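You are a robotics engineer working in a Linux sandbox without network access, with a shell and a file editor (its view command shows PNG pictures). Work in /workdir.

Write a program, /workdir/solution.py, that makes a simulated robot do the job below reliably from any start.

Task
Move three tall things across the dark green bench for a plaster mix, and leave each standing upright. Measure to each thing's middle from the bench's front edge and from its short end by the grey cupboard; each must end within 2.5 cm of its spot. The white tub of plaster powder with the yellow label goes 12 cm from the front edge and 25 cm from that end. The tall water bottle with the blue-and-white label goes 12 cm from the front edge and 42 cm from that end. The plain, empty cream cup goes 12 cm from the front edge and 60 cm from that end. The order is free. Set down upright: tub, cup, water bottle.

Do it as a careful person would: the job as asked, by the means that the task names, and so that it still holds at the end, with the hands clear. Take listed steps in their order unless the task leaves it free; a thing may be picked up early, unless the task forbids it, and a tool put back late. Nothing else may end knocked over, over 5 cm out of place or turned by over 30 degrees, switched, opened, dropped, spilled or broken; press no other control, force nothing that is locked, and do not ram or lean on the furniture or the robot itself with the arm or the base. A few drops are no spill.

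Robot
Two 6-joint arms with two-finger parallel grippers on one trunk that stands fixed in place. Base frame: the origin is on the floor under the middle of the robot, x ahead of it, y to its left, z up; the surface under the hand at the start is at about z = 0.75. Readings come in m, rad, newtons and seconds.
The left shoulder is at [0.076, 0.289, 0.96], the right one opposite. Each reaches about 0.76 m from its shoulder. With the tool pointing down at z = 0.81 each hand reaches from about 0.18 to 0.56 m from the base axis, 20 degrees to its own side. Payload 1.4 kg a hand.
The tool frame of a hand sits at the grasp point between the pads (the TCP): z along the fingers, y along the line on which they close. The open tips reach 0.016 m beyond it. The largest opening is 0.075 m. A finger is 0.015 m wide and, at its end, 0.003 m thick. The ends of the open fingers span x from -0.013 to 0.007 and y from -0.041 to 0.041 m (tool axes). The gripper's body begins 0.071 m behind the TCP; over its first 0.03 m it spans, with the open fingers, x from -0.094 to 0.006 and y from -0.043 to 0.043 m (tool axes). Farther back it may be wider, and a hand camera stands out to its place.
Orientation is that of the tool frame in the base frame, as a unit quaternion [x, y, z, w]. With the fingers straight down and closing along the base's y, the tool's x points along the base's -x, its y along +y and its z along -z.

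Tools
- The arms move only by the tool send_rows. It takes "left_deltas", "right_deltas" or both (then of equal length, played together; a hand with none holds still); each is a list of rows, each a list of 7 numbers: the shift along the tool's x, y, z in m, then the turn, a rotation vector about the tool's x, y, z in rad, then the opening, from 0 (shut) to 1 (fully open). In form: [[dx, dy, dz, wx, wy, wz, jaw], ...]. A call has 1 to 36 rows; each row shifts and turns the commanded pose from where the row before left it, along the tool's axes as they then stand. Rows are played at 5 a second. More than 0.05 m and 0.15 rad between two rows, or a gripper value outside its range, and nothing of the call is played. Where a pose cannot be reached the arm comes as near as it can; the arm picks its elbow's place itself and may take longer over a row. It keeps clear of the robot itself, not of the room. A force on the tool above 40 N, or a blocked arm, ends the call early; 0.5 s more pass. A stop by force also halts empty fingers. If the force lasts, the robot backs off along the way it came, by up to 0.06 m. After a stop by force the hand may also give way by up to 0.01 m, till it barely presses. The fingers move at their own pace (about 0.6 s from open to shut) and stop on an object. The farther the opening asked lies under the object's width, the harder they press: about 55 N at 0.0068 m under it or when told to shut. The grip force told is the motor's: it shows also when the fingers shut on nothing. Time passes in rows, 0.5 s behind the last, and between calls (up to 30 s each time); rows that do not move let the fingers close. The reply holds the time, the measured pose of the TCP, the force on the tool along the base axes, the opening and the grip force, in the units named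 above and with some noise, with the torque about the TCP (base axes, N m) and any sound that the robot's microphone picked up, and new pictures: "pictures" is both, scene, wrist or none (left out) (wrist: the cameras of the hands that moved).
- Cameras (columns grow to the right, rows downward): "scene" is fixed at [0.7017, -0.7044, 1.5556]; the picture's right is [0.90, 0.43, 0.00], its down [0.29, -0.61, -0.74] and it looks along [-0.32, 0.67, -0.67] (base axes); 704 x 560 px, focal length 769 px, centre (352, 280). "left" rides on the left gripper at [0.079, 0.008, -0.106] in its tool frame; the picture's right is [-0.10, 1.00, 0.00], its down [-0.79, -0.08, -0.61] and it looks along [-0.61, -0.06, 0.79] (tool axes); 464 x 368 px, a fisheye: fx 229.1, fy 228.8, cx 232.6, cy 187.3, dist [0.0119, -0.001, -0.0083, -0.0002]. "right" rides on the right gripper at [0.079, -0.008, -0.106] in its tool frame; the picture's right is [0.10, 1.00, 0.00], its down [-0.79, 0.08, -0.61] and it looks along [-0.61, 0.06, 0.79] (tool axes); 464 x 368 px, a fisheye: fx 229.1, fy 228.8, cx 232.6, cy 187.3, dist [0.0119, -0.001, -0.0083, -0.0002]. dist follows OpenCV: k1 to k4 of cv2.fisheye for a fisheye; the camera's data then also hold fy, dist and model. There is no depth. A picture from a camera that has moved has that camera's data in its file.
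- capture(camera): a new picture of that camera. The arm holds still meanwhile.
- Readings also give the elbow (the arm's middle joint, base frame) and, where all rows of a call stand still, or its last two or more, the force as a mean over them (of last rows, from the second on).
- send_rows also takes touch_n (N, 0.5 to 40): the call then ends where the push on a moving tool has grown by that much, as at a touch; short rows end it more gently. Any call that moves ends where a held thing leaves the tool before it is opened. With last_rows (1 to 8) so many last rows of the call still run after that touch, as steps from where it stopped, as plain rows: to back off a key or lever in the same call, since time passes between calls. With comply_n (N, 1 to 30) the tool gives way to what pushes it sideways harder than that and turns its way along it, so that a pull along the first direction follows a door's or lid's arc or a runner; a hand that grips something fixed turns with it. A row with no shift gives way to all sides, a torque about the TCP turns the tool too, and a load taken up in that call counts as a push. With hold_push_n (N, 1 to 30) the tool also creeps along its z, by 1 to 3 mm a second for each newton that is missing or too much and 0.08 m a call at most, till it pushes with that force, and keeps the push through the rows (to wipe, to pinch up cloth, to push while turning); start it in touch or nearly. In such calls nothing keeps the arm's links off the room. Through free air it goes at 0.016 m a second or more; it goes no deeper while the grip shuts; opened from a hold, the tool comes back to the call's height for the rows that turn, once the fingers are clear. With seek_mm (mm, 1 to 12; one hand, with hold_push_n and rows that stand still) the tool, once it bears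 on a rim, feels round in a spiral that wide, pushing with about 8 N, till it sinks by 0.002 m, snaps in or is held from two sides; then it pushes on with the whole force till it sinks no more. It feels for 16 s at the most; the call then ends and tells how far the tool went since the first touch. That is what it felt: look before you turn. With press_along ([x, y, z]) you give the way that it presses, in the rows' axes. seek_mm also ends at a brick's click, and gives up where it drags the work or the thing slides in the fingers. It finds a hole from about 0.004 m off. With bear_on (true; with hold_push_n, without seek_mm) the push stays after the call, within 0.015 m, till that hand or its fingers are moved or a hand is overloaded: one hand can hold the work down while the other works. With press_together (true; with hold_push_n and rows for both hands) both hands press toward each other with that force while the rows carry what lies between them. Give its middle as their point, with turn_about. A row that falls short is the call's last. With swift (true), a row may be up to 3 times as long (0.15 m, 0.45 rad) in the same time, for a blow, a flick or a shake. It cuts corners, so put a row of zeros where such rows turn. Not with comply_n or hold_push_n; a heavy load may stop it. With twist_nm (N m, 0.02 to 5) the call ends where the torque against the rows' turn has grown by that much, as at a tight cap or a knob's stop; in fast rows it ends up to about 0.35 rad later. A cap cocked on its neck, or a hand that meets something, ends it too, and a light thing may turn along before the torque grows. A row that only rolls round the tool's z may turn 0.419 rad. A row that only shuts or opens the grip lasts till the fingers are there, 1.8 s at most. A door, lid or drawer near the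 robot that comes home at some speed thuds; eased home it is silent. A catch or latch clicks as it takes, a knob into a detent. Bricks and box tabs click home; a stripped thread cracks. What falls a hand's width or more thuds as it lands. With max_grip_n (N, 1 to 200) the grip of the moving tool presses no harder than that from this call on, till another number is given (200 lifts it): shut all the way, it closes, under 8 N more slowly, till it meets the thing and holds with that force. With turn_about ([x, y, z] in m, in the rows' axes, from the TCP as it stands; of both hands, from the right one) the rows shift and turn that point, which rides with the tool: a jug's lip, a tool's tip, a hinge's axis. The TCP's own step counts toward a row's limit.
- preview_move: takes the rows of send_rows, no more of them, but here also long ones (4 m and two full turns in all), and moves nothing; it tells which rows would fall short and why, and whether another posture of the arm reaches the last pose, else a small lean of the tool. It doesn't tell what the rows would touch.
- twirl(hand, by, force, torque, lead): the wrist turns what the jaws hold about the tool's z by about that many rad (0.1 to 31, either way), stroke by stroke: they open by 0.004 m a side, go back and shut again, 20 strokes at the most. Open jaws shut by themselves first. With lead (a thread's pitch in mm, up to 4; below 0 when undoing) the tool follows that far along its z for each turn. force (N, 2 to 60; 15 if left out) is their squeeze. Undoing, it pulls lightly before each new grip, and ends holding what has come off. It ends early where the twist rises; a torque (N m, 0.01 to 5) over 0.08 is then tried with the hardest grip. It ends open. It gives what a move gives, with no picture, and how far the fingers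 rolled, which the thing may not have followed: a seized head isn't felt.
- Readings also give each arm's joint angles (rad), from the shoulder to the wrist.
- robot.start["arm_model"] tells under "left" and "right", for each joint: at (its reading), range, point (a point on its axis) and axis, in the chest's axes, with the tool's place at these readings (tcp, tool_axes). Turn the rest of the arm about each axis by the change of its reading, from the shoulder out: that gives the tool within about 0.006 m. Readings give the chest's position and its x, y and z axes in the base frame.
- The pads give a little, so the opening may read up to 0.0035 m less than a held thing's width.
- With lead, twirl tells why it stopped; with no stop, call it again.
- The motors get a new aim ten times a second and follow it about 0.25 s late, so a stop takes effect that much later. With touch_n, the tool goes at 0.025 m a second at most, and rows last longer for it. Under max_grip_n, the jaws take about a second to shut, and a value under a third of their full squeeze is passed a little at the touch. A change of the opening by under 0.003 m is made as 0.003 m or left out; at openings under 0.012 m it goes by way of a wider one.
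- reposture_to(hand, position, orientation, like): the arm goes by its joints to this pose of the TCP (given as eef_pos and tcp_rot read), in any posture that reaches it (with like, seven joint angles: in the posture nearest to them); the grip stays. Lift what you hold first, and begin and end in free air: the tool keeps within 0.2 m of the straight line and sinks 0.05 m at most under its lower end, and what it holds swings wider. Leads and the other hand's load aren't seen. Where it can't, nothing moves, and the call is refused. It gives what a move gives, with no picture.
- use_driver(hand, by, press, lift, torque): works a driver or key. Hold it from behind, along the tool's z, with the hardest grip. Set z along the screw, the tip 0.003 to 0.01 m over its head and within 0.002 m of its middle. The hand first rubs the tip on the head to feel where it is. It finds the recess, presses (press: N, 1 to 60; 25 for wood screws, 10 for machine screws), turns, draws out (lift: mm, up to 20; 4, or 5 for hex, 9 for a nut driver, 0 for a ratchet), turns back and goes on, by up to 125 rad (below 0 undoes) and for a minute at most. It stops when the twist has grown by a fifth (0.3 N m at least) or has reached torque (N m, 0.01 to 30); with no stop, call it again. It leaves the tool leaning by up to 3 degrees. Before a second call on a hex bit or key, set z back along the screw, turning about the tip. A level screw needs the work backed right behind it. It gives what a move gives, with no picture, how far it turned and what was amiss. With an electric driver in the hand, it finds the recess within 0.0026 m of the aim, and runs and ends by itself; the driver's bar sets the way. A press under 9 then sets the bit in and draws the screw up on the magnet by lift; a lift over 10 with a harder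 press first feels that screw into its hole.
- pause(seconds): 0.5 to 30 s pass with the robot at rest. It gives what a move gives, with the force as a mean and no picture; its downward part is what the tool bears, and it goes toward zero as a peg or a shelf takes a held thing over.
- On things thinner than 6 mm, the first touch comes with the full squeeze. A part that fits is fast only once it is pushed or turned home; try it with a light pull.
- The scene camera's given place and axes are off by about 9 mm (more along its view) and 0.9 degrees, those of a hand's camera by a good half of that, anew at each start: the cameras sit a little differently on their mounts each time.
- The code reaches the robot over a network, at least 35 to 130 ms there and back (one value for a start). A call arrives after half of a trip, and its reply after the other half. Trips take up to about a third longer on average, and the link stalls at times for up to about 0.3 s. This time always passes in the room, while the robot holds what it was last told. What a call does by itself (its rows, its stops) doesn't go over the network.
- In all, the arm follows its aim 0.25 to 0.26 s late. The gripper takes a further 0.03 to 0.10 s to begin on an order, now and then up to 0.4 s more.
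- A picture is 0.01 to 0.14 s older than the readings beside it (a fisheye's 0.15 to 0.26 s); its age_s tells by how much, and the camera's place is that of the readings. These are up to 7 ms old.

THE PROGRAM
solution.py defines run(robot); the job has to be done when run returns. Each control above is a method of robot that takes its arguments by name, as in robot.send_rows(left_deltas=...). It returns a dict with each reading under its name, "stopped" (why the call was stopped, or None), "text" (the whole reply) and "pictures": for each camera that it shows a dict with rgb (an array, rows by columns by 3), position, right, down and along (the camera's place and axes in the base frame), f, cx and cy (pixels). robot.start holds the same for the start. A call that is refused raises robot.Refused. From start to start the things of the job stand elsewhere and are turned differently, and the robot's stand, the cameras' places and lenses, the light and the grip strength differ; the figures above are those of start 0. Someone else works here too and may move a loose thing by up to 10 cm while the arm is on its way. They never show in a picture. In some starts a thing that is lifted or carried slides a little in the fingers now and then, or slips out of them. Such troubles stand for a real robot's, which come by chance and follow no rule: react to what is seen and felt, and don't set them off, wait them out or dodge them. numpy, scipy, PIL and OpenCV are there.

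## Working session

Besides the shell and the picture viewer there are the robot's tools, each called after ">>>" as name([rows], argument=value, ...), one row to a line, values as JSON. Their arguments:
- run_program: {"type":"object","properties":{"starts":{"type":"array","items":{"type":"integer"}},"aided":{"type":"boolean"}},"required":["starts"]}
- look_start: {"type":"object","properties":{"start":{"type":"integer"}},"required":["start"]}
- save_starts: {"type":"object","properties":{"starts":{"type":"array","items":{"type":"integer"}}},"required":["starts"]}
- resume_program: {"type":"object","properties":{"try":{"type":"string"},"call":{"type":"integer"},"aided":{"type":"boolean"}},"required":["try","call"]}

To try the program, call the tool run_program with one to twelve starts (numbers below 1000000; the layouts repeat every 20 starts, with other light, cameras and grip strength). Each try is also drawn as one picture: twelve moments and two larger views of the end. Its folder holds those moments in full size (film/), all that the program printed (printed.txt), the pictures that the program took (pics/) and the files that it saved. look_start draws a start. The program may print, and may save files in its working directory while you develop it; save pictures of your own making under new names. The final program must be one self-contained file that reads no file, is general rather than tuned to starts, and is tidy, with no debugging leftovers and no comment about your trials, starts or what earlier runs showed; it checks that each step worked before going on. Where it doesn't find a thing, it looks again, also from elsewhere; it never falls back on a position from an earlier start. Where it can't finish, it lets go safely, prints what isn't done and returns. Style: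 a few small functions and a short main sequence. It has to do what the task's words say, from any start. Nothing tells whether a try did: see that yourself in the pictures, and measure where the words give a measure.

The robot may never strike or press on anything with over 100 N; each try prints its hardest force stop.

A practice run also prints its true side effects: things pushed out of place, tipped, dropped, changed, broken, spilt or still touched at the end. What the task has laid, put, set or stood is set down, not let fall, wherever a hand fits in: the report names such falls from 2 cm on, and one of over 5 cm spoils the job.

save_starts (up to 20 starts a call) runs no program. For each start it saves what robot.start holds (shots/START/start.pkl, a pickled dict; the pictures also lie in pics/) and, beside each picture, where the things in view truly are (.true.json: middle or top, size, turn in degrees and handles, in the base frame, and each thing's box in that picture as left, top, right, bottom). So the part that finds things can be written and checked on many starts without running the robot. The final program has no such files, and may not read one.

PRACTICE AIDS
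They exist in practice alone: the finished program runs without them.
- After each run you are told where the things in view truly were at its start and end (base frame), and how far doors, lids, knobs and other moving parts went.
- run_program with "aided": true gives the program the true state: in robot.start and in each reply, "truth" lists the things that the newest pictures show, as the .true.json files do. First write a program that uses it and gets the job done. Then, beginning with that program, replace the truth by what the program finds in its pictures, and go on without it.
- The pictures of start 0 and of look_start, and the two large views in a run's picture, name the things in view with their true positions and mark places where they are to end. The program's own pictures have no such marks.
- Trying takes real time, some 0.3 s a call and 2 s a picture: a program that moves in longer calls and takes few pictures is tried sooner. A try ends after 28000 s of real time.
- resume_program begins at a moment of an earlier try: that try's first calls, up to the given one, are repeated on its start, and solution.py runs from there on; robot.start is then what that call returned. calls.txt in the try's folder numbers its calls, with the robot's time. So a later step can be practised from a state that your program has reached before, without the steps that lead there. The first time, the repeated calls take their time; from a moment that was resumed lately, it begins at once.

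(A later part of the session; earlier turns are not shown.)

View /workdir/v/scene2.png

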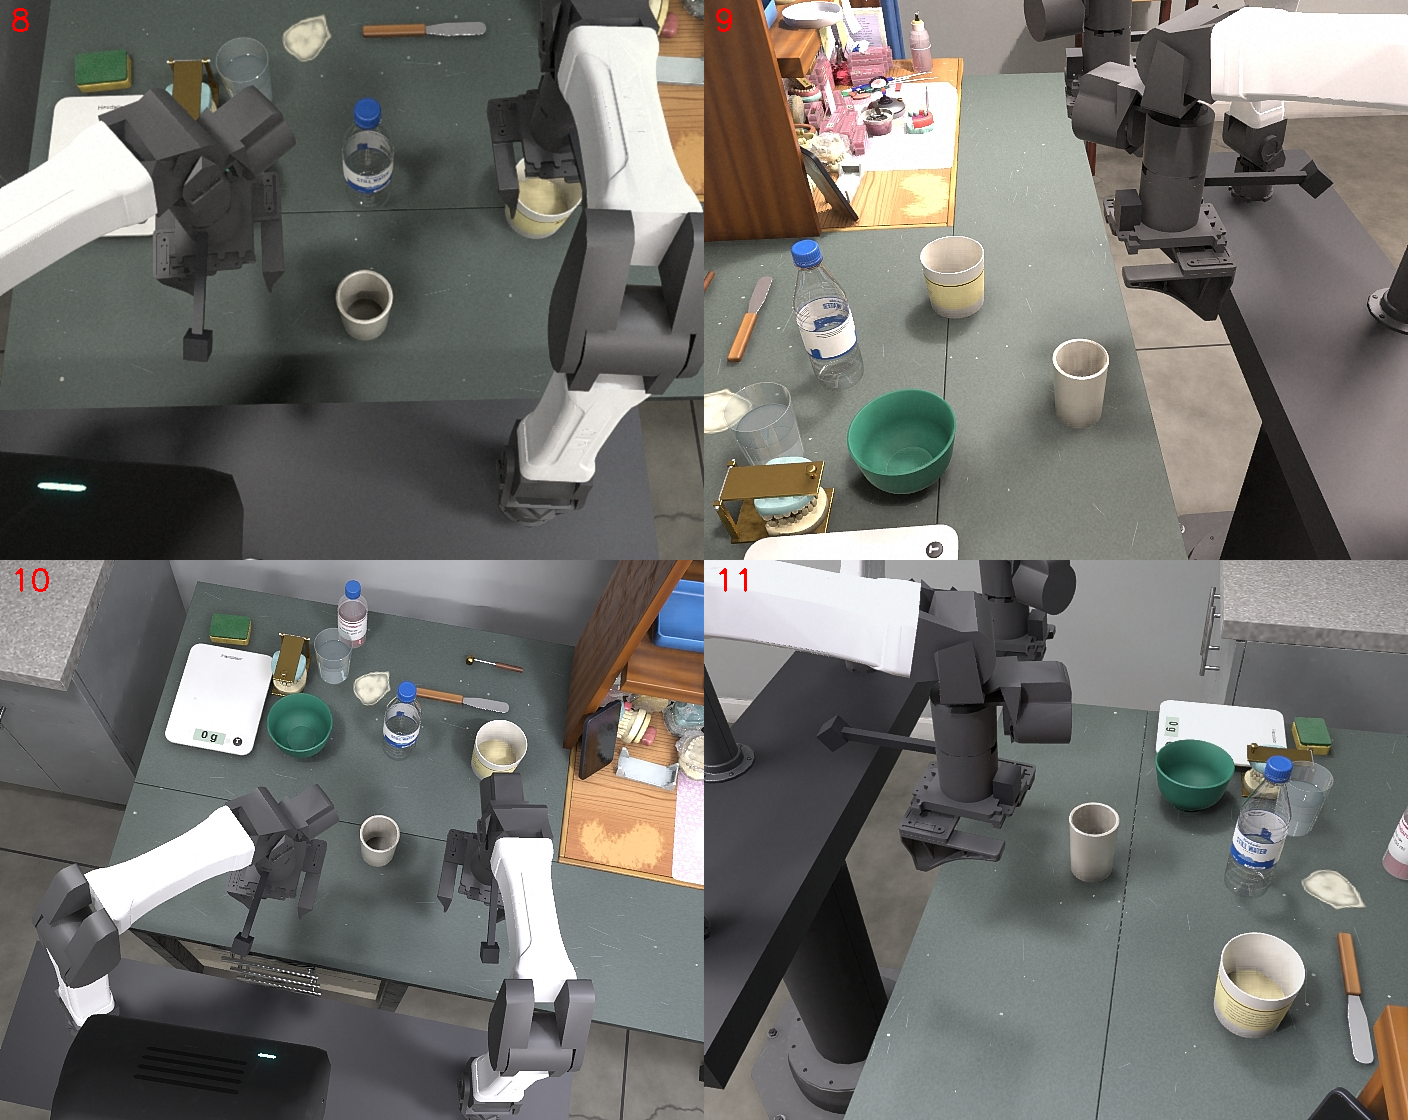

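View /workdir/v/scene3.png

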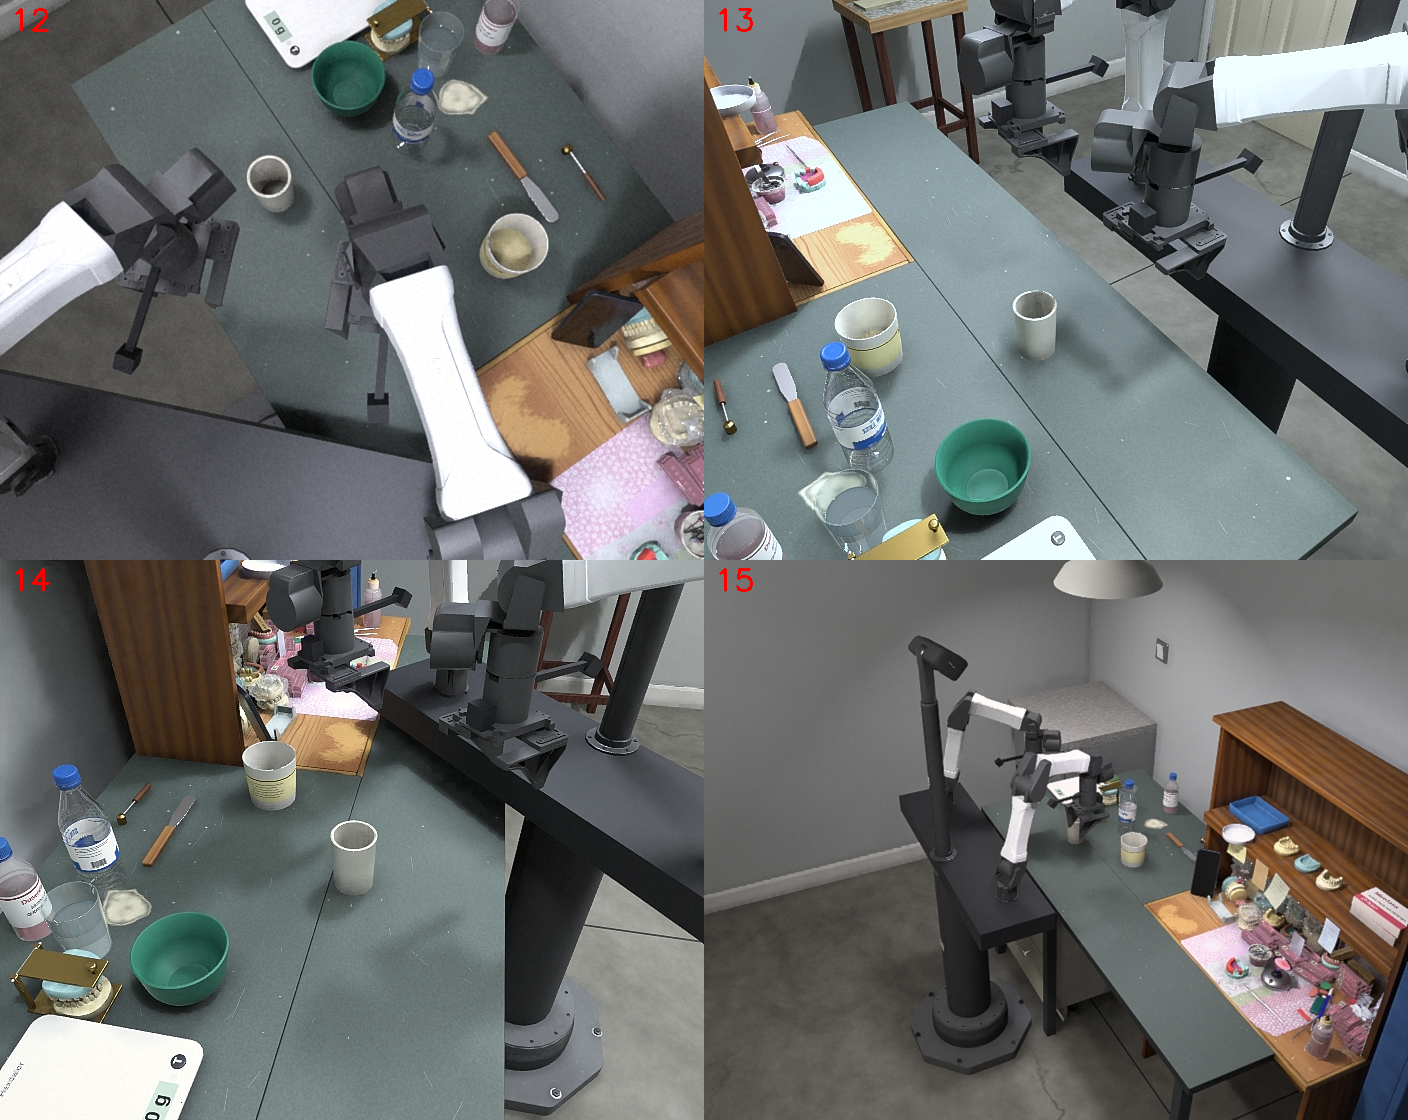

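View /workdir/v/scene4.png

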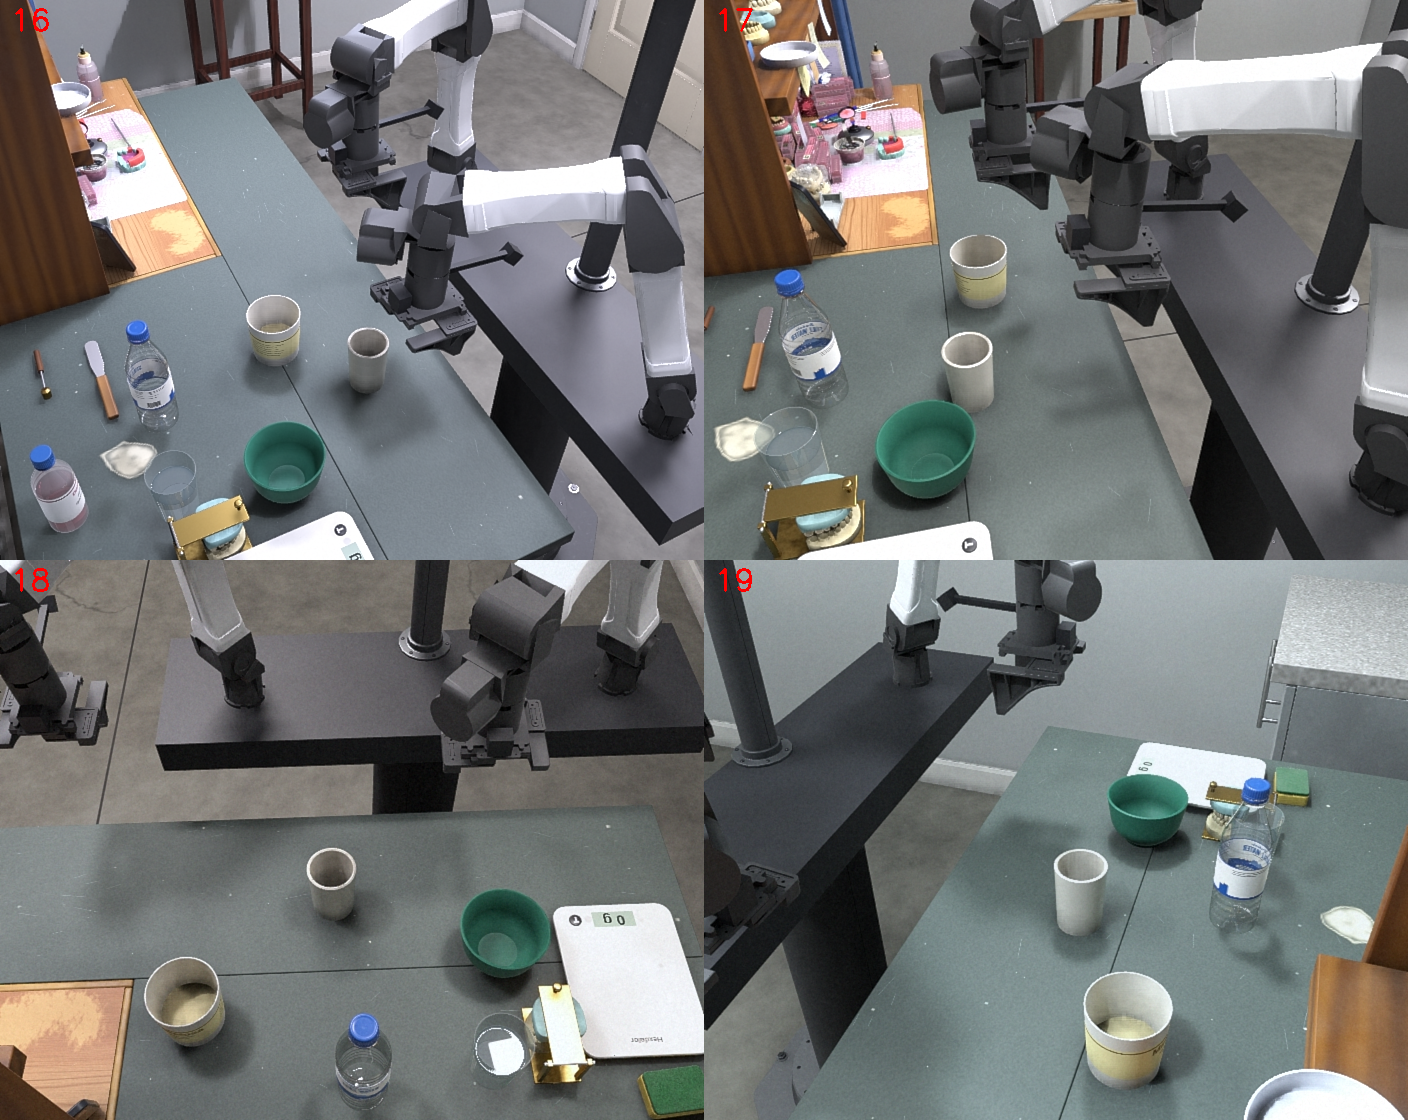

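```bash
cd /workdir; python3 -c "
import pickle, numpy as np, cv2
ims=[]
for i in [1,2,5,8,9,12,14,15,19]:
    s=pickle.load(open(f'shots/{i}/start.pkl','rb'))
    im=s['pictures']['left']['rgb'].copy()
    cv2.putText(im,str(i),(10,30),0,1,(255,0,0),2)
    ims.append(im)
cv2.imwrite(f'v/left.png',np.vstack([np.hstack(ims[3*k:3*k+3]) for k in range(3)])[...,::-1])
for i in range(20):
    s=pickle.load(open(f'shots/{i}/start.pkl','rb'))
    p=s['pictures']['left']; q=s['pictures']['right']; print(i,p['f'],p['cx'],p['cy'],p['dist'],q['f'],s['pictures']['scene']['rgb'].shape, s['pictures']['scene'].get('dist'))
"; cat shots/14/pics/000_scene.true.json
```

```text
0 229.1 232.6 187.3 [ 0.0119 -0.001  -0.0083 -0.0002] 229.1 (560, 704, 3) None
1 229.1 232.6 187.3 [ 0.0119 -0.001  -0.0083 -0.0002] 229.1 (560, 704, 3) None
2 229.1 232.6 187.3 [ 0.0119 -0.001  -0.0083 -0.0002] 229.1 (560, 704, 3) None
3 229.1 232.6 187.3 [ 0.0119 -0.001  -0.0083 -0.0002] 229.1 (560, 704, 3) None
4 229.1 232.6 187.3 [ 0.0119 -0.001  -0.0083 -0.0002] 229.1 (560, 704, 3) None
5 229.1 232.6 187.3 [ 0.0119 -0.001  -0.0083 -0.0002] 229.1 (560, 704, 3) None
6 229.1 232.6 187.3 [ 0.0119 -0.001  -0.0083 -0.0002] 229.1 (560, 704, 3) None
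7 229.1 232.6 187.3 [ 0.0119 -0.001  -0.0083 -0.0002] 229.1 (560, 704, 3) None
8 229.1 232.6 187.3 [ 0.0119 -0.001  -0.0083 -0.0002] 229.1 (560, 704, 3) None
9 229.1 232.6 187.3 [ 0.0119 -0.001  -0.0083 -0.0002] 229.1 (560, 704, 3) None
10 229.1 232.6 187.3 [ 0.0119 -0.001  -0.0083 -0.0002] 229.1 (560, 704, 3) None
11 229.1 232.6 187.3 [ 0.0119 -0.001  -0.0083 -0.0002] 229.1 (560, 704, 3) None
12 229.1 232.6 187.3 [ 0.0119 -0.001  -0.0083 -0.0002] 229.1 (560, 704, 3) None
13 229.1 232.6 187.3 [ 0.0119 -0.001  -0.0083 -0.0002] 229.1 (560, 704, 3) None
14 229.1 232.6 187.3 [ 0.0119 -0.001  -0.0083 -0.0002] 229.1 (560, 704, 3) None
15 229.1 232.6 187.3 [ 0.0119 -0.001  -0.0083 -0.0002] 229.1 (560, 704, 3) None
16 229.1 232.6 187.3 [ 0.0119 -0.001  -0.0083 -0.0002] 229.1 (560, 704, 3) None
17 229.1 232.6 187.3 [ 0.0119 -0.001  -0.0083 -0.0002] 229.1 (560, 704, 3) None
18 229.1 232.6 187.3 [ 0.0119 -0.001  -0.0083 -0.0002] 229.1 (560, 704, 3) None
19 229.1 232.6 187.3 [ 0.0119 -0.001  -0.0083 -0.0002] 229.1 (560, 704, 3) None
{"time_s": 0.0, "things": [{"name": "plaster tub", "centre": [0.455, -0.317, 0.795], "size": [0.092, 0.09, 0.09], "yaw": 22.0, "tilt": 0, "foot_top_z": [0.75, 0.84], "box": [242, 181, 296, 251]}, {"name": "workbench", "top": [0.392, -0.308, 0.75], "size": [1.48, 0.73], "yaw": -135.0}, {"name": "instrument cup", "centre": [0.455, -0.057, 0.798], "size": [0.068, 0.066, 0.095], "yaw": 174.0, "tilt": 0, "foot_top_z": [0.75, 0.845], "box": [331, 260, 377, 336]}, {"name": "water bottle", "centre": [0.776, -0.258, 0.856], "size": [0.064, 0.064, 0.213], "yaw": 56.0, "tilt": 0, "foot_top_z": [0.75, 0.963], "box": [56, 218, 128, 341]}, {"name": "black phone", "centre": [0.412, -0.454, 0.829], "size": [0.076, 0.164, 0.01], "yaw": -91.0, "tilt": 71, "foot_top_z": [0.75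, 0.908], "box": [236, 123, 273, 182]}, {"name": "white plastic dish", "centre": [0.312, -0.544, 1.067], "size": [0.094, 0.092, 0.016], "yaw": -135.0, "tilt": 0, "foot_top_z": [1.059, 1.075], "box": [242, 0, 294, 20]}, {"name": "grey phone stand", "centre": [0.33, -0.53, 0.766], "size": [0.115, 0.046, 0.032], "yaw": -141.0, "tilt": 0, "foot_top_z": [0.75, 0.782], "box": [257, 142, 296, 181]}, {"name": "blue job tray", "centre": [0.431, -0.587, 1.074], "size": [0.16, 0.11, 0.03], "yaw": -133.0, "tilt": 0, "foot_top_z": [1.059, 1.089], "box": [220, 0, 239, 22]}, {"name": "pair of casts in bite", "centre": [0.431, -0.552, 0.78], "size": [0.065, 0.082, 0.06], "yaw": -59.0, "tilt": 0, "foot_top_z": [0.75, 0.81], "box": [239, 146, 250, 175]}, {"name": "plaster mixing spatula", "centre": [0.645, -0.33, 0.755], "size": [0.186, 0.022, 0.011], "yaw": -135.0, "tilt": 0, "foot_top_z": [0.75, 0.761], "box": [142, 236, 195, 307]}, {"name": "bagged cast", "centre": [0.512, -0.57, 0.845], "size": [0.078, 0.069, 0.038], "yaw": -133.0, "tilt": 0, "foot_top_z": [0.826, 0.864]}, {"name": "pink wax wad", "centre": [0.383, -0.582, 0.76], "size": [0.026, 0.04, 0.02], "yaw": -150.0, "tilt": 0, "foot_top_z": [0.75, 0.77]}, {"name": "bagged cast", "centre": [0.508, -0.573, 0.807], "size": [0.078, 0.069, 0.038], "yaw": 45.0, "tilt": 0, "foot_top_z": [0.788, 0.826]}, {"name": "bagged cast", "centre": [0.301, -0.619, 0.796], "size": [0.084, 0.068, 0.032], "yaw": 15.0, "tilt": 1, "foot_top_z": [0.779, 0.813], "box": [248, 114, 288, 141]}, {"name": "bagged cast", "centre": [0.511, -0.571, 0.769], "size": [0.078, 0.069, 0.038], "yaw": -137.0, "tilt": 0, "foot_top_z": [0.75, 0.788]}, {"name": "lid", "centre": [0.776, -0.258, 0.96], "size": [0.032, 0.032, 0.013], "yaw": 56.0, "tilt": 0, "foot_top_z": [0.953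, 0.966], "box": [52, 205, 80, 226]}]}
```

View /workdir/v/left.png

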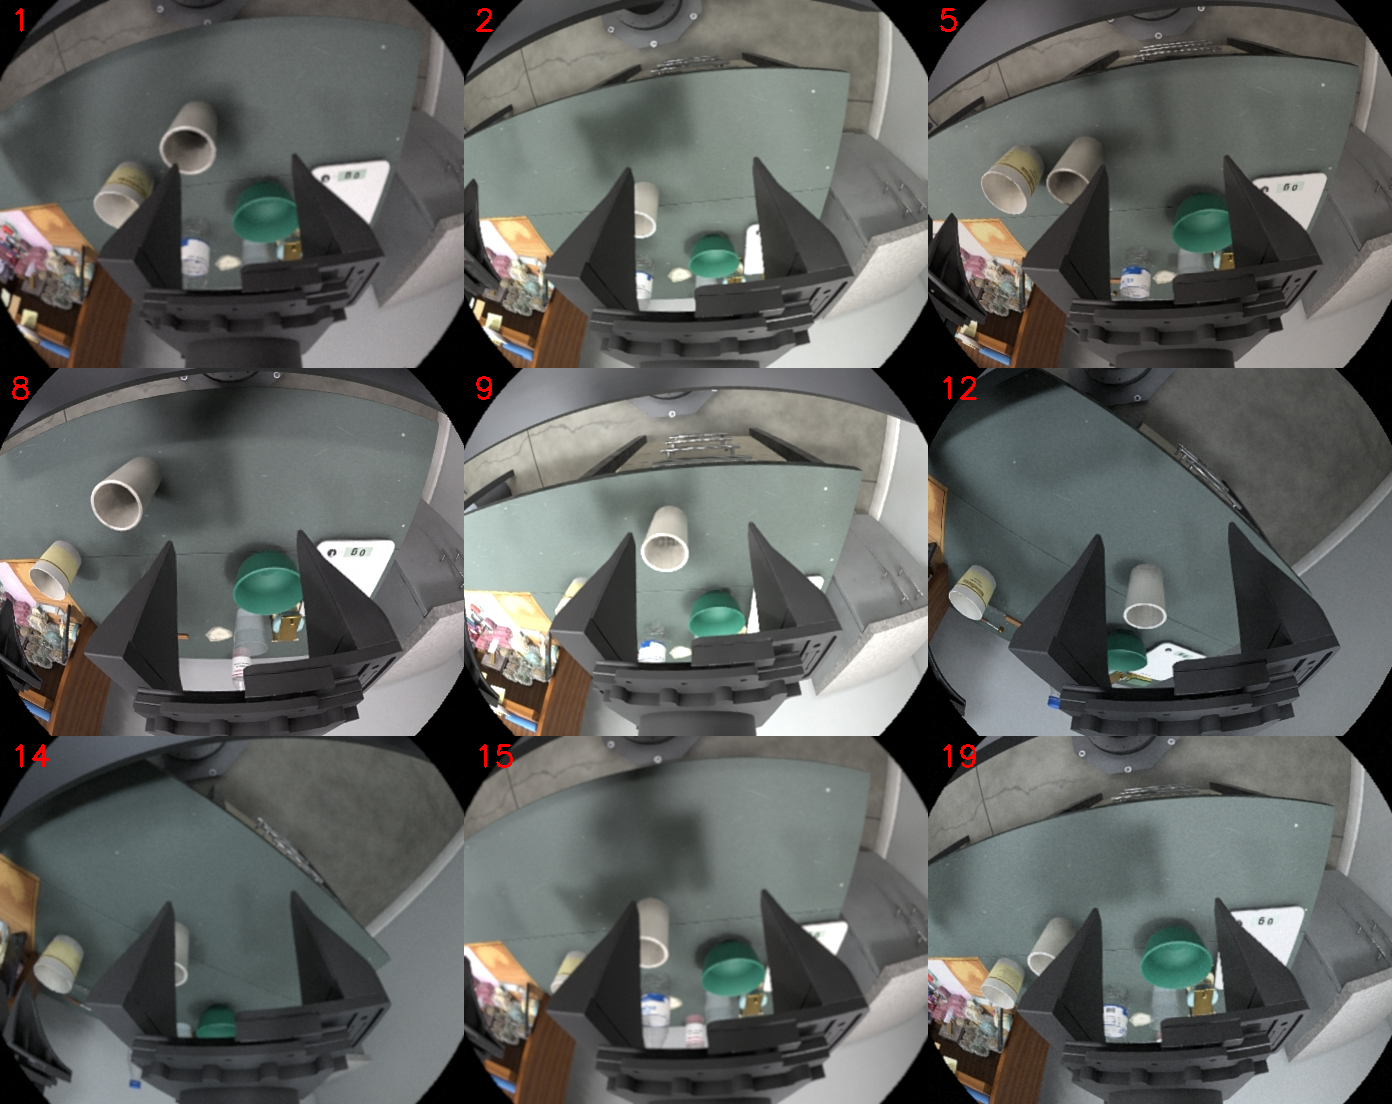

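```bash
cd /workdir; cat > kin0.py <<'E'
import pickle, numpy as np
from scipy.spatial.transform import Rotation as Rot
np.set_printoptions(precision=4,suppress=True,linewidth=200)
def fk(m,q):
    R=np.eye(3);p=np.zeros(3);pts=[];axs=[]
    for a,o,d in zip(m['axis'],m['point'],np.array(q)-m['at']):
        a=np.array(a);o=np.array(o)
        pts.append(R@o+p);axs.append(R@a)
        if not a.any(): continue
        r=Rot.from_rotvec(a/np.linalg.norm(a)*d).as_matrix()
        p=p+R@(o-r@o);R=R@r
    return R@m['tcp']+p,R@np.array(m['tool_axes']).T,np.array(pts),np.array(axs)
if __name__=='__main__':
  for i in [0,7]:
    s=pickle.load(open(f'shots/{i}/start.pkl','rb'))
    for h in ['left','right']:
        p,R,pts,axs=fk(s['arm_model'][h],[0,0,0,np.pi/2,0,np.pi/2,0])
        print(h,p);print(R);print(np.hstack([pts,axs]))
E
python3 kin0.py
```

```text
left [0.5653 0.3001 0.2799]
[[-0.0001  0.      1.    ]
 [-0.0001  1.     -0.    ]
 [-1.     -0.0001 -0.0001]]
[[ 0.06    0.3    -0.0409  0.      0.     -1.    ]
 [ 0.08    0.3    -0.      0.      1.      0.    ]
 [ 0.08    0.3    -0.      0.      0.      0.    ]
 [ 0.08    0.3     0.264   0.      1.     -0.    ]
 [ 0.325   0.3     0.324   0.      1.     -0.    ]
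 [ 0.399   0.3001  0.3635  0.0001  0.0001  1.    ]
 [ 0.4343  0.3001  0.324  -1.      0.      0.0001]]
right [ 0.5654 -0.3     0.2801]
[[-0.0001  0.      1.    ]
 [ 0.0001  1.     -0.    ]
 [-1.      0.0001 -0.    ]]
[[ 0.06   -0.3    -0.0409  0.      0.      1.    ]
 [ 0.08   -0.3     0.     -0.      1.      0.    ]
 [ 0.08   -0.3     0.      0.      0.      0.    ]
 [ 0.08   -0.3     0.264  -0.      1.     -0.    ]
 [ 0.325  -0.2999  0.324  -0.      1.     -0.    ]
 [ 0.3991 -0.3     0.3635 -0.     -0.     -1.    ]
 [ 0.4343 -0.3     0.324   1.     -0.     -0.    ]]
left [0.5653 0.3    0.2799]
[[-0.  0.  1.]
 [ 0.  1. -0.]
 [-1.  0. -0.]]
[[ 0.06    0.3    -0.0409  0.      0.     -1.    ]
 [ 0.08    0.3     0.      0.      1.      0.    ]
 [ 0.08    0.3     0.      0.      0.      0.    ]
 [ 0.08    0.3     0.264   0.      1.      0.    ]
 [ 0.325   0.2999  0.3239  0.      1.     -0.    ]
 [ 0.399   0.3     0.3634  0.     -0.      1.    ]
 [ 0.4343  0.3     0.324  -1.      0.      0.    ]]
right [ 0.5653 -0.3001  0.2799]
[[-0.0001  0.0002  1.    ]
 [ 0.      1.     -0.0002]
 [-1.      0.     -0.0001]]
[[ 0.06   -0.3    -0.0409  0.      0.      1.    ]
 [ 0.08   -0.2999  0.      0.0001  1.      0.    ]
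 [ 0.08   -0.2999  0.      0.      0.      0.    ]
 [ 0.08   -0.3     0.264   0.0001  1.     -0.    ]
 [ 0.325  -0.3     0.324   0.0001  1.      0.    ]
 [ 0.399  -0.3     0.3635 -0.      0.     -1.    ]
 [ 0.4343 -0.3     0.3239  1.     -0.0002 -0.0001]]
```

```bash
cd /workdir; mkdir -p dev; cat > dev/base.py <<'E'
import pickle
import numpy as np
from scipy.spatial.transform import Rotation as Rot
np.set_printoptions(precision=4,suppress=True,linewidth=200)
SIDE={'left':1,'right':-1}
def tool(heading,tilt,roll=0.):
    """heading: where the fingers point, tilt: from straight down"""
    return (Rot.from_euler('z',heading)*Rot.from_euler('y',np.pi-tilt)*Rot.from_euler('z',roll)).as_matrix()
def ik(hand,p,R):
    s=SIDE[hand]
    w=p-0.1663*R[:,2]-0.044*R[:,0]-[0.06,0.3*s,0.96]
    yaw=np.arctan2(w[1],w[0]); f=np.array([np.cos(yaw),np.sin(yaw),0]); n=np.array([-f[1],f[0],0])
    z=R[:,2]; pitch=np.arctan2(-z[2],z@f); side=np.arcsin(z@n)
    r=np.hypot(w[0],w[1])-0.02-0.074*np.cos(pitch); h=w[2]+0.074*np.sin(pitch)
    d=np.hypot(r,h); a,b=0.264,np.hypot(.245,.06)
    if d>a+b: return None
    q2=np.arctan2(r,h)-np.arccos((a*a+d*d-b*b)/(2*a*d))
    q3=np.pi-np.arccos((a*a+b*b-d*d)/(2*a*b))+np.arctan2(.06,.245)
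    q4=pitch-q2-q3+np.pi/2
    u=np.cross(n,z); u/=np.linalg.norm(u)
    q6=np.arctan2(np.cross(u,R[:,0])@z,u@R[:,0])
    return np.array([-s*yaw,q2,0,q3,q4,np.pi/2+s*side,-s*q6])
def pose(r,h): return np.array(r[h+'_eef_pos']),Rot.from_quat(r[h+'_tcp_rot']).as_matrix()
def rows_to(p0,R0,p1,R1,jaw,step=0.03,turn=0.1):
    rv=Rot.from_matrix(R0.T@R1).as_rotvec()
    n=int(max(1,np.ceil(np.linalg.norm(p1-p0)/step),np.ceil(np.linalg.norm(rv)/turn)))
    rows=[];R=R0
    for i in range(n):
        rows.append([*(R.T@(p1-p0)/n),*(rv/n),jaw]); R=R@Rot.from_rotvec(rv/n).as_matrix()
    return [[float(v) for v in r] for r in rows]
E
cat > t_ik.py <<'E'
import sys; sys.path.insert(0,'dev')
from base import *
from kin0 import fk
s=pickle.load(open('shots/0/start.pkl','rb'))
for h in SIDE:
    print(ik(h,*pose(s,h)),s[h+'_joint angles'])
    q=np.array([.3,.5,0,1.2,.4,1.9,.5]);p,R,_,_=fk(s['arm_model'][h],q);print(ik(h,p+[0,0,.96],R))
for z in [0.825,0.84,0.945]:
  for t in range(0,100,10):
    ok=[]
    for r in np.arange(0.1,0.85,0.005):
        q=ik('right',np.array([.06+r,-.3,z]),tool(0,np.radians(t)))
        if q is not None and abs(q[4])<1.5 and 0.45<q[3]<3 and q[1]>-1.5: ok.append(r)
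    print(z,t,np.round([min(ok),max(ok)],3))
E
python3 t_ik.py
```

```text
[0.6021 0.3839 0.     1.4115 1.338  1.5765 0.602 ] [0.602, 0.384, 0.0, 1.412, 1.339, 1.576, 0.602]
[0.3    0.4998 0.     1.2005 0.3998 1.9    0.5001]
[-0.6246  0.0971  0.      1.7761  1.2628  1.5717 -0.6206] [-0.623, 0.098, 0.0, 1.775, 1.264, 1.573, -0.62]
[0.2999 0.5003 0.     1.1995 0.4003 1.9    0.5   ]
0.825 0 [0.1   0.475]
0.825 10 [0.1  0.52]
0.825 20 [0.1  0.56]
0.825 30 [0.13  0.605]
0.825 40 [0.205 0.645]
0.825 50 [0.26  0.685]
0.825 60 [0.305 0.715]
0.825 70 [0.33 0.74]
0.825 80 [0.1   0.755]
0.825 90 [0.56  0.765]
0.84 0 [0.1   0.475]
0.84 10 [0.1   0.515]
0.84 20 [0.1   0.555]
0.84 30 [0.1 0.6]
0.84 40 [0.18  0.645]
0.84 50 [0.25 0.68]
0.84 60 [0.3   0.715]
0.84 70 [0.33 0.74]
0.84 80 [0.1  0.76]
0.84 90 [0.545 0.765]
0.945 0 [0.1   0.415]
0.945 10 [0.1   0.475]
0.945 20 [0.1  0.52]
0.945 30 [0.1   0.565]
0.945 40 [0.1  0.61]
0.945 50 [0.115 0.655]
0.945 60 [0.165 0.695]
0.945 70 [0.205 0.73 ]
0.945 80 [0.32  0.755]
0.945 90 [0.355 0.77 ]/workdir/dev/base.py:17: RuntimeWarning: invalid value encountered in arccos
  q2=np.arctan2(r,h)-np.arccos((a*a+d*d-b*b)/(2*a*d))
/workdir/dev/base.py:18: RuntimeWarning: invalid value encountered in arccos
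  q3=np.pi-np.arccos((a*a+b*b-d*d)/(2*a*b))+np.arctan2(.06,.245)
```

```bash
cd /workdir; cat > dev/exp1.py <<'E'
def run(robot):
    log=[robot.start]
    cmd={h:pose(robot.start,h) for h in SIDE}
    def show(tag,r,h):
        p,R=pose(r,h)
        print(tag,h,'t',r['time_s'],'dp mm',(p-cmd[h][0])*1000,'dR deg',np.degrees(Rot.from_matrix(R@cmd[h][1].T).as_rotvec()).round(1),'F',r[h+'_ft_force'],r['stopped'])
    def go(h,p,R,pics='wrist',jaw=1):
        rows=rows_to(*cmd[h],np.array(p),R,jaw)+[[0,0,0,0,0,0,jaw]]*2
        r=robot.send_rows(**{h+'_deltas':rows},pictures=pics); cmd[h]=(np.array(p),R); show('go',r,h); log.append(r); return r
    for k in range(3):
        r=robot.send_rows(left_deltas=[[0,0,0,0,0,0,1]]*2,pictures='none'); show('zero',r,'left')
    print(r['text']); print(r.keys())
    d=np.radians
    go('right',[.3,-.35,1.02],tool(0,0))
    for p,hd,t in [([.35,.25,1.05],0,0),([.42,.3,1.0],0,0),([.45,.2,1.0],-15,20),([.45,.15,1.0],-25,40),([.38,.15,.95],-25,20),([.38,.25,.85],-10,30),([.55,.25,1.05],-10,50),([.3,.3,1.05],0,0)]:
        go('left',p,tool(d(hd),d(t)))
        r=robot.send_rows(left_deltas=[[0,0,0,0,0,0,1]]*2,pictures='none'); show('zero',r,'left')
    for p,hd,t in [([.4,-.2,1.02],15,0),([.44,-.13,.93],20,30),([.37,-.0,.93],45,30),([.4,.1,.95],50,35),([.35,.15,.87],55,35),([.35,.05,1.02],50,35),([.52,-.09,1.0],25,60),([.52,-.09,.95],25,70),([.4,-.3,.95],0,20)]:
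        go('right',p,tool(d(hd),d(t)),'both')
    go('right',[.4,-.3,.95],tool(0,d(20)),jaw=0.5)
    go('right',[.4,-.3,.95],tool(0,d(20)),jaw=0.0)
    print(robot.preview_move(right_deltas=[[0,0,.5,0,0,0,1]]))
    print(robot.capture(camera='scene').keys())
    pickle.dump(log,open('log.pkl','wb'))
E
cat dev/base.py dev/exp1.py > solution.py
```

```text
(no output)
```

>>> run_program(starts=[1], aided=true)

```text
start 1: the program ran to its end; ended at 52 s after 33 calls; force stops 0; side effects: none; picture: runs/002_start1/film.png
truly, at the start (base frame, m): plaster tub middle [0.462, -0.13, 0.795], turned -142.0 degrees; workbench top [0.595, -0.34, 0.75], turned -90.0 degrees; instrument cup middle [0.368, 0.021, 0.798], turned -134.0 degrees; water bottle middle [0.609, -0.041, 0.856], turned -19.0 degrees; green mixing bowl middle [0.537, 0.11, 0.788], turned -90.0 degrees; kitchen scale tare button middle [0.501, 0.225, 0.769], slid to -0.0 (shut 0.0, open 0.002); lid middle [0.609, -0.041, 0.96], turned -19.0 degrees; top bench drawer unit drawer middle [0.499, 0.1, 0.636], slid to 0.0 (shut 0.0, open 0.495); articulator upper arm middle [0.658, 0.16, 0.804], turned to -0.0 degrees (shut 0.0, open 115.0); kitchen scale middle [0.587, 0.28, 0.759], turned -90.0 degrees; brass hinge articulator middle [0.672, 0.16, 0.785], turned -90.0 degrees; water beaker middle [0.697, 0.08, 0.798], turned -90.0 degrees
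truly, at the end (base frame, m): plaster tub middle [0.462, -0.13, 0.795], turned -142.0 degrees; workbench top [0.595, -0.34, 0.75], turned -90.0 degrees; instrument cup middle [0.368, 0.021, 0.798], turned -134.0 degrees; water bottle middle [0.609, -0.041, 0.856], turned -19.0 degrees; kitchen scale tare button middle [0.501, 0.225, 0.769], slid to -0.0 (shut 0.0, open 0.002); green mixing bowl middle [0.537, 0.11, 0.788], turned -90.0 degrees; black phone middle [0.713, -0.43, 0.829], turned -46.0 degrees; lid middle [0.609, -0.041, 0.96], turned -19.0 degrees; kitchen scale middle [0.587, 0.28, 0.759], turned -90.0 degrees; yellow note middle [0.692, -0.582, 1.027], turned -90.0 degrees; white plastic dish middle [0.705, -0.564, 1.067], turned -90.0 degrees; articulator upper arm middle [0.658, 0.16, 0.804], turned to -0.0 degrees (shut 0.0, open 115.0); grey phone stand middle [0.708, -0.541, 0.766], turned -96.0 degrees
truly, parts that move: kitchen scale tare button slides from 0 (shut) to 2 (open) mm: -0 at the start, -0 to -0 on the way, -0 at the end; top bench drawer unit drawer slides from 0 (shut) to 495 (open) mm: 0 at the start, 0 to 0 on the way, 0 at the end; articulator upper arm turns from 0 (shut) to 115 (open) degrees: -0 at the start, -0 to -0 on the way, -0 at the end; second bench drawer unit drawer slides from 0 (shut) to 495 (open) mm: 0 at the start, 0 to 0 on the way, 0 at the end
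 [-0.2, -0.1, 1.8] None
go right t 45.7 dp mm [-19.2 -50.3   3.8] dR deg [ 0.1 -1.1 -4.1] F [-2.5, -1.3, 1.6] None
go right t 48.7 dp mm [-38.2 -39.4  -3.6] dR deg [ 0.3 -0.6 -4.4] F [-4.3, 1.7, -1.1] None
go right t 50.1 dp mm [-37.2 -39.6  -2.9] dR deg [ 0.3 -0.4 -4.4] F [-3.4, 1.0, -1.8] None
go right t 51.9 dp mm [-37.4 -40.3  -3.1] dR deg [ 0.3 -0.4 -4.5] F [-0.4, 0.6, 0.1] None
{'stopped': None, 'text': 'every row is in reach', 'every row is in reach': '', 'truth': [{'name': 'plaster tub', 'centre': [0.462, -0.13, 0.795], 'size': [0.092, 0.09, 0.09], 'yaw': -142.0, 'tilt': 0, 'foot_top_z': [0.75, 0.84]}, {'name': 'workbench', 'top': [0.595, -0.34, 0.75], 'size': [1.48, 0.73], 'yaw': -90.0}, {'name': 'instrument cup', 'centre': [0.368, 0.021, 0.798], 'size': [0.068, 0.066, 0.095], 'yaw': -134.0, 'tilt': 0, 'foot_top_z': [0.75, 0.845]}, {'name': 'water bottle', 'centre': [0.609, -0.041, 0.856], 'size': [0.064, 0.064, 0.213], 'yaw': -19.0, 'tilt': 0, 'foot_top_z': [0.75, 0.963]}, {'name': 'kitchen scale tare button', 'centre': [0.501, 0.225, 0.769], 'handles': [[0.501, 0.225, 0.771]], 'moves': 'slides', 'axis': [0.0, 0.0, -1.0], 'now': -0.0, 'shut_open': [0.0, 0.002]}, {'name': 'green mixing bowl', 'centre': [0.537, 0.11, 0.788], 'size': [0.12, 0.117, 0.076], 'yaw': -90.0, 'tilt': 0, 'foot_top_z': [0.75, 0.826]}, {'name': 'black phone', 'centre': [0.713, -0.43, 0.829], 'size': [0.076, 0.164, 0.01], 'yaw': -46.0, 'tilt': 71, 'foot_top_z': [0.75, 0.908]}, {'name': 'lid', 'centre': [0.609, -0.041, 0.96], 'size': [0.032, 0.032, 0.013], 'yaw': -19.0, 'tilt': 0, 'foot_top_z': [0.953, 0.966]}, {'name': 'kitchen scale', 'centre': [0.587, 0.28, 0.759], 'size': [0.17, 0.22, 0.018], 'yaw': -90.0, 'tilt': 0, 'foot_top_z': [0.75, 0.768]}, {'name': 'yellow note', 'centre': [0.692,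 -0.582, 1.027], 'size': [0.084, 0.058, 0.005], 'yaw': -90.0, 'tilt': 90, 'foot_top_z': [0.998, 1.057]}, {'name': 'white plastic dish', 'centre': [0.705, -0.564, 1.067], 'size': [0.094, 0.092, 0.016], 'yaw': -90.0, 'tilt': 0, 'foot_top_z': [1.059, 1.075]}, {'name': 'articulator upper arm', 'centre': [0.658, 0.16, 0.804], 'handles': [[0.626, 0.16, 0.831]], 'moves': 'turns', 'axis': [0.0, 1.0, 0.0], 'pivot': [0.717, 0.16, 0.816], 'now': -0.0, 'shut_open': [0.0, 115.0]}, {'name': 'grey phone stand', 'centre': [0.708, -0.541, 0.766], 'size': [0.115, 0.046, 0.032], 'yaw': -96.0, 'tilt': 0, 'foot_top_z': [0.75, 0.782]}], 'pictures': {}}
dict_keys(['stopped', 'text', 'taken', 'truth', 'pictures'])
```

```bash
cd /workdir; ls runs/002_start1 runs/002_start1/pics | head -60; cut -c1-200 runs/002_start1/printed.txt | head -70; cat runs/002_start1/calls.txt | cut -c1-200| head -8
```

```text
runs/002_start1:
calls.txt
film
film.png
log.pkl
pics
printed.txt
solution.py

runs/002_start1/pics:
000_left.json
000_left.png
000_right.json
000_right.png
000_scene.json
000_scene.png
004_right.json
004_right.png
005_left.json
005_left.png
008_left.json
008_left.png
010_left.json
010_left.png
013_left.json
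013_left.png
015_left.json
015_left.png
018_left.json
018_left.png
020_left.json
020_left.png
023_left.json
023_left.png
025_right.json
025_right.png
025_scene.json
025_scene.png
026_right.json
026_right.png
026_scene.json
026_scene.png
027_right.json
027_right.png
027_scene.json
027_scene.png
028_right.json
028_right.png
028_scene.json
028_scene.png
029_right.json
029_right.png
029_scene.json
029_scene.png
030_right.json
030_right.png
030_scene.json
030_scene.png
031_right.json
031_right.png
zero left t 1.0 dp mm [0.  0.1 0.1] dR deg [0. 0. 0.] F [-0.6, -0.3, -0.1] None
zero left t 2.0 dp mm [0.  0.  0.1] dR deg [0. 0. 0.] F [-0.3, 1.2, 0.1] None
zero left t 3.0 dp mm [0.  0.  0.1] dR deg [0. 0. 0.] F [0.0, 0.6, -0.9] None
time_s: 3.0
left_eef_pos: [0.3202, 0.0893, 0.9687]
left_tcp_rot: [0.002, 1.0, -0.003, 0.0]
left_ft_force: [0.0, 0.6, -0.9]
left_mean force: [-0.05, 0.16, 0.28]
left_torque: [0.03, 0.0, 0.0]
left_opening: 0.0751
left_grasp_force: 0.1
left_joint angles: [0.602, 0.375, 0.0, 1.422, 1.34, 1.564, 0.6]
left_elbow: [0.1559, 0.2338, 1.206]
right_eef_pos: [0.2474, -0.4797, 1.0166]
right_tcp_rot: [0.002, 1.0, -0.004, -0.002]
right_ft_force: [0.3, 0.2, 0.7]
right_mean force: [-0.17, -0.04, 0.29]
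right_torque: [0.04, 0.0, -0.03]
right_opening: 0.0751
right_grasp_force: 0.1
right_joint angles: [-0.654, 0.086, 0.0, 1.592, 1.461, 1.581, -0.651]
right_elbow: [0.0941, -0.326, 1.223]
left joints allow a turn about the tool's z of: [2.793, -1.396]
chest position: [0.0001, 0.0, 0.96]
chest axes: [[1.0, 0.0, 0.0], [0.0, 1.0, 0.0], [0.0, 0.0, 1.0]]
dict_keys(['stopped', 'text', 'time_s', 'left_eef_pos', 'left_tcp_rot', 'left_ft_force', 'left_mean force', 'left_torque', 'left_opening', 'left_grasp_force', 'left_joint angles', 'left_elbow', 'right
go right t 5.0 dp mm [-1.2  0.4  0.5] dR deg [-0.  -0.3  0.2] F [-1.3, -0.9, -1.3] None
go left t 6.7 dp mm [ -8.7 -46.3 -28.7] dR deg [-0.1  0.2 -0. ] F [1.2, -0.2, -0.7] None
zero left t 7.7 dp mm [ -8.7 -46.3 -28.7] dR deg [-0.1  0.2 -0. ] F [0.1, -0.5, -1.3] None
go left t 9.5 dp mm [-13.6 -45.  -23.5] dR deg [-0.1 -0.1 -0. ] F [-4.9, -0.4, -1.2] None
zero left t 10.5 dp mm [-13.6 -45.  -23.5] dR deg [-0.1 -0.1 -0. ] F [-4.8, -0.4, -1.5] None
go left t 12.5 dp mm [-10.5 -47.4 -28.2] dR deg [-0.5  0.6 -0. ] F [3.0, -1.0, 1.0] None
zero left t 13.5 dp mm [-10.6 -47.4 -28.2] dR deg [-0.5  0.6 -0. ] F [3.3, -1.0, 2.3] None
go left t 15.3 dp mm [ -7.3 -46.7 -27.4] dR deg [-0.4  0.5  0.4] F [3.5, -1.8, 0.7] None
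zero left t 16.3 dp mm [ -7.3 -46.7 -27.4] dR deg [-0.4  0.5  0.4] F [3.9, -1.5, -0.4] None
go left t 18.1 dp mm [ -9.5 -45.5 -23.2] dR deg [-0.3 -0.5 -0. ] F [-3.5, 2.3, -0.9] None
zero left t 19.1 dp mm [ -9.5 -45.6 -23.1] dR deg [-0.3 -0.5 -0. ] F [-2.7, 2.2, -0.9] None
go left t 21.1 dp mm [ -8.2 -49.2 -24.3] dR deg [-0.3  0.1 -0.2] F [2.5, -1.5, 0.5] None
zero left t 22.1 dp mm [ -8.2 -49.2 -24.3] dR deg [-0.3  0.1 -0.2] F [2.4, -1.8, 0.9] None
go left t 24.9 dp mm [-10.7 -48.1 -20.9] dR deg [-0.5 -0.5 -0.1] F [-6.5, 0.8, -2.7] None
zero left t 25.9 dp mm [-10.9 -47.6 -21. ] dR deg [-0.5 -0.5 -0.1] F [-3.5, 1.4, -2.1] None
go left t 28.6 dp mm [ -5.3 -46.6 -26.9] dR deg [ 0.  -0.5 -0.7] F [3.5, -0.5, 3.1] None
zero left t 29.6 dp mm [ -5.3 -46.6 -27. ] dR deg [ 0.  -0.5 -0.7] F [2.7, -0.6, 1.8] None
go right t 31.4 dp mm [-29.4 -45.8  -0.3] dR deg [ 0.3 -0.9 -3.9] F [-5.1, -0.9, -2.8] None
go right t 33.6 dp mm [-22.4 -46.1  -3.4] dR deg [-0.1  0.2 -4.1] F [3.9, 0.5, 0.4] None
go right t 35.6 dp mm [-14.  -41.4  -0.1] dR deg [-0.1 -0.5 -4.6] F [-1.8, -2.7, -1.0] None
go right t 37.5 dp mm [ -6.7 -45.5   0.3] dR deg [ 0.4 -0.9 -4.3] F [-2.2, -3.7, -1.8] None
go right t 39.3 dp mm [ -0.5 -40.2   2.5] dR deg [ 0.6 -0.8 -3.9] F [0.9, 0.1, 1.0] None
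go right t 41.7 dp mm [-11.1 -38.1  -8.3] dR deg [-0.4 -0.2 -4.4] F [0.5, 1.3, -0.5] None
go right t 44.3 dp mm [-20.5 -52.    4.8] dR deg [ 0.1 -1.1 -4.2] F [-0.2, -0.1, 1.8] None
go right t 45.7 dp mm [-19.2 -50.3   3.8] dR deg [ 0.1 -1.1 -4.1] F [-2.5, -1.3, 1.6] None
go right t 48.7 dp mm [-38.2 -39.4  -3.6] dR deg [ 0.3 -0.6 -4.4] F [-4.3, 1.7, -1.1] None
go right t 50.1 dp mm [-37.2 -39.6  -2.9] dR deg [ 0.3 -0.4 -4.4] F [-3.4, 1.0, -1.8] None
go right t 51.9 dp mm [-37.4 -40.3  -3.1] dR deg [ 0.3 -0.4 -4.5] F [-0.4, 0.6, 0.1] None
{'stopped': None, 'text': 'every row is in reach', 'every row is in reach': '', 'truth': [{'name': 'plaster tub', 'centre': [0.462, -0.13, 0.795], 'size': [0.092, 0.09, 0.09], 'yaw': -142.0, 'tilt': 0
dict_keys(['stopped', 'text', 'taken', 'truth', 'pictures'])
1 1.0 s send_rows
2 2.0 s send_rows
3 3.0 s send_rows
4 5.0 s send_rows
5 6.7 s send_rows
6 7.7 s send_rows
7 9.5 s send_rows
8 10.5 s send_rows
```

```bash
cd /workdir; python3 -c "
import pickle
L=pickle.load(open('runs/002_start1/log.pkl','rb'))
for i in [1,2,3,10,11]:
    print(i,[l for l in L[i]['text'].split('\n') if not any(k in l for k in ['torque','force','chest','elbow','opening'])]); print([k for k in L[i] if not k.startswith(('left_','right_'))])
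"
```

```text
1 ['time_s: 5.0', 'left_eef_pos: [0.3202, 0.0894, 0.9687]', 'left_tcp_rot: [0.002, 1.0, -0.003, 0.0]', 'left_joint angles: [0.602, 0.375, 0.0, 1.422, 1.34, 1.564, 0.6]', 'right_eef_pos: [0.2988, -0.3496, 1.0205]', 'right_tcp_rot: [-0.002, 1.0, 0.0, 0.003]', 'right_joint angles: [-0.173, 0.063, 0.0, 1.599, 1.475, 1.571, -0.176]', "right joints allow a turn about the tool's z of: [2.269, -1.92]"]
['stopped', 'text', 'time_s', "right joints allow a turn about the tool's z of", 'chest position', 'chest axes', 'truth', 'pictures']
2 ['time_s: 6.7', 'left_eef_pos: [0.3413, 0.2037, 1.0213]', 'left_tcp_rot: [0.0, 1.0, -0.001, -0.002]', 'left_joint angles: [0.286, 0.278, 0.0, 1.344, 1.524, 1.567, 0.286]', 'left hand out of reach, approached as far as the arm can: row 6 (row 6: joint 4 at its end (1 is at the shoulder); short by 0.027 m and 0.0 rad)', 'right_eef_pos: [0.2988, -0.3496, 1.0205]', 'right_tcp_rot: [-0.002, 1.0, 0.0, 0.003]', 'right_joint angles: [-0.173, 0.063, 0.0, 1.599, 1.475, 1.571, -0.176]', "left joints allow a turn about the tool's z of: [2.443, -1.745]"]
['stopped', 'text', 'time_s', 'left hand out of reach, approached as far as the arm can', "left joints allow a turn about the tool's z of", 'chest position', 'chest axes', 'truth', 'pictures']
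3 ['time_s: 9.5', 'left_eef_pos: [0.4064, 0.255, 0.9765]', 'left_tcp_rot: [0.0, 1.0, -0.001, 0.001]', 'left_joint angles: [0.113, 0.476, 0.0, 1.246, 1.417, 1.569, 0.113]', 'right_eef_pos: [0.2988, -0.3496, 1.0205]', 'right_tcp_rot: [-0.002, 1.0, 0.0, 0.003]', 'right_joint angles: [-0.173, 0.063, 0.0, 1.599, 1.475, 1.571, -0.176]', "left joints allow a turn about the tool's z of: [2.269, -1.92]"]
['stopped', 'text', 'time_s', "left joints allow a turn about the tool's z of", 'chest position', 'chest axes', 'truth', 'pictures']
10 ['time_s: 31.4', 'left_eef_pos: [0.2946, 0.2535, 1.023]', 'left_tcp_rot: [0.005, 1.0, 0.0, 0.004]', 'left_joint angles: [0.168, 0.044, 0.0, 1.607, 1.482, 1.573, 0.155]', 'right_eef_pos: [0.3706, -0.2458, 1.0197]', 'right_tcp_rot: [-0.097, 0.995, 0.002, 0.008]', 'right_joint angles: [0.175, 0.342, 0.0, 1.26, 1.522, 1.569, -0.019]', 'right hand out of reach, approached as far as the arm can: row 6 (row 6: joint 4 at its end (1 is at the shoulder); short by 0.026 m and 0.035 rad)', "right joints allow a turn about the tool's z of: [2.094, -2.094]"]
['stopped', 'text', 'time_s', 'right hand out of reach, approached as far as the arm can', "right joints allow a turn about the tool's z of", 'chest position', 'chest axes', 'truth', 'pictures']
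11 ['time_s: 33.6', 'left_eef_pos: [0.2946, 0.2535, 1.023]', 'left_tcp_rot: [0.005, 1.0, 0.0, 0.004]', 'left_joint angles: [0.168, 0.044, 0.0, 1.609, 1.482, 1.571, 0.157]', 'right_eef_pos: [0.4176, -0.1761, 0.9266]', 'right_tcp_rot: [-0.134, 0.957, 0.035, 0.254]', 'right_joint angles: [0.34, 0.129, 0.0, 1.941, 0.555, 1.602, 0.056]', "right joints allow a turn about the tool's z of: [2.094, -2.094]"]
['stopped', 'text', 'time_s', "right joints allow a turn about the tool's z of", 'chest position', 'chest axes', 'truth', 'pictures']
```

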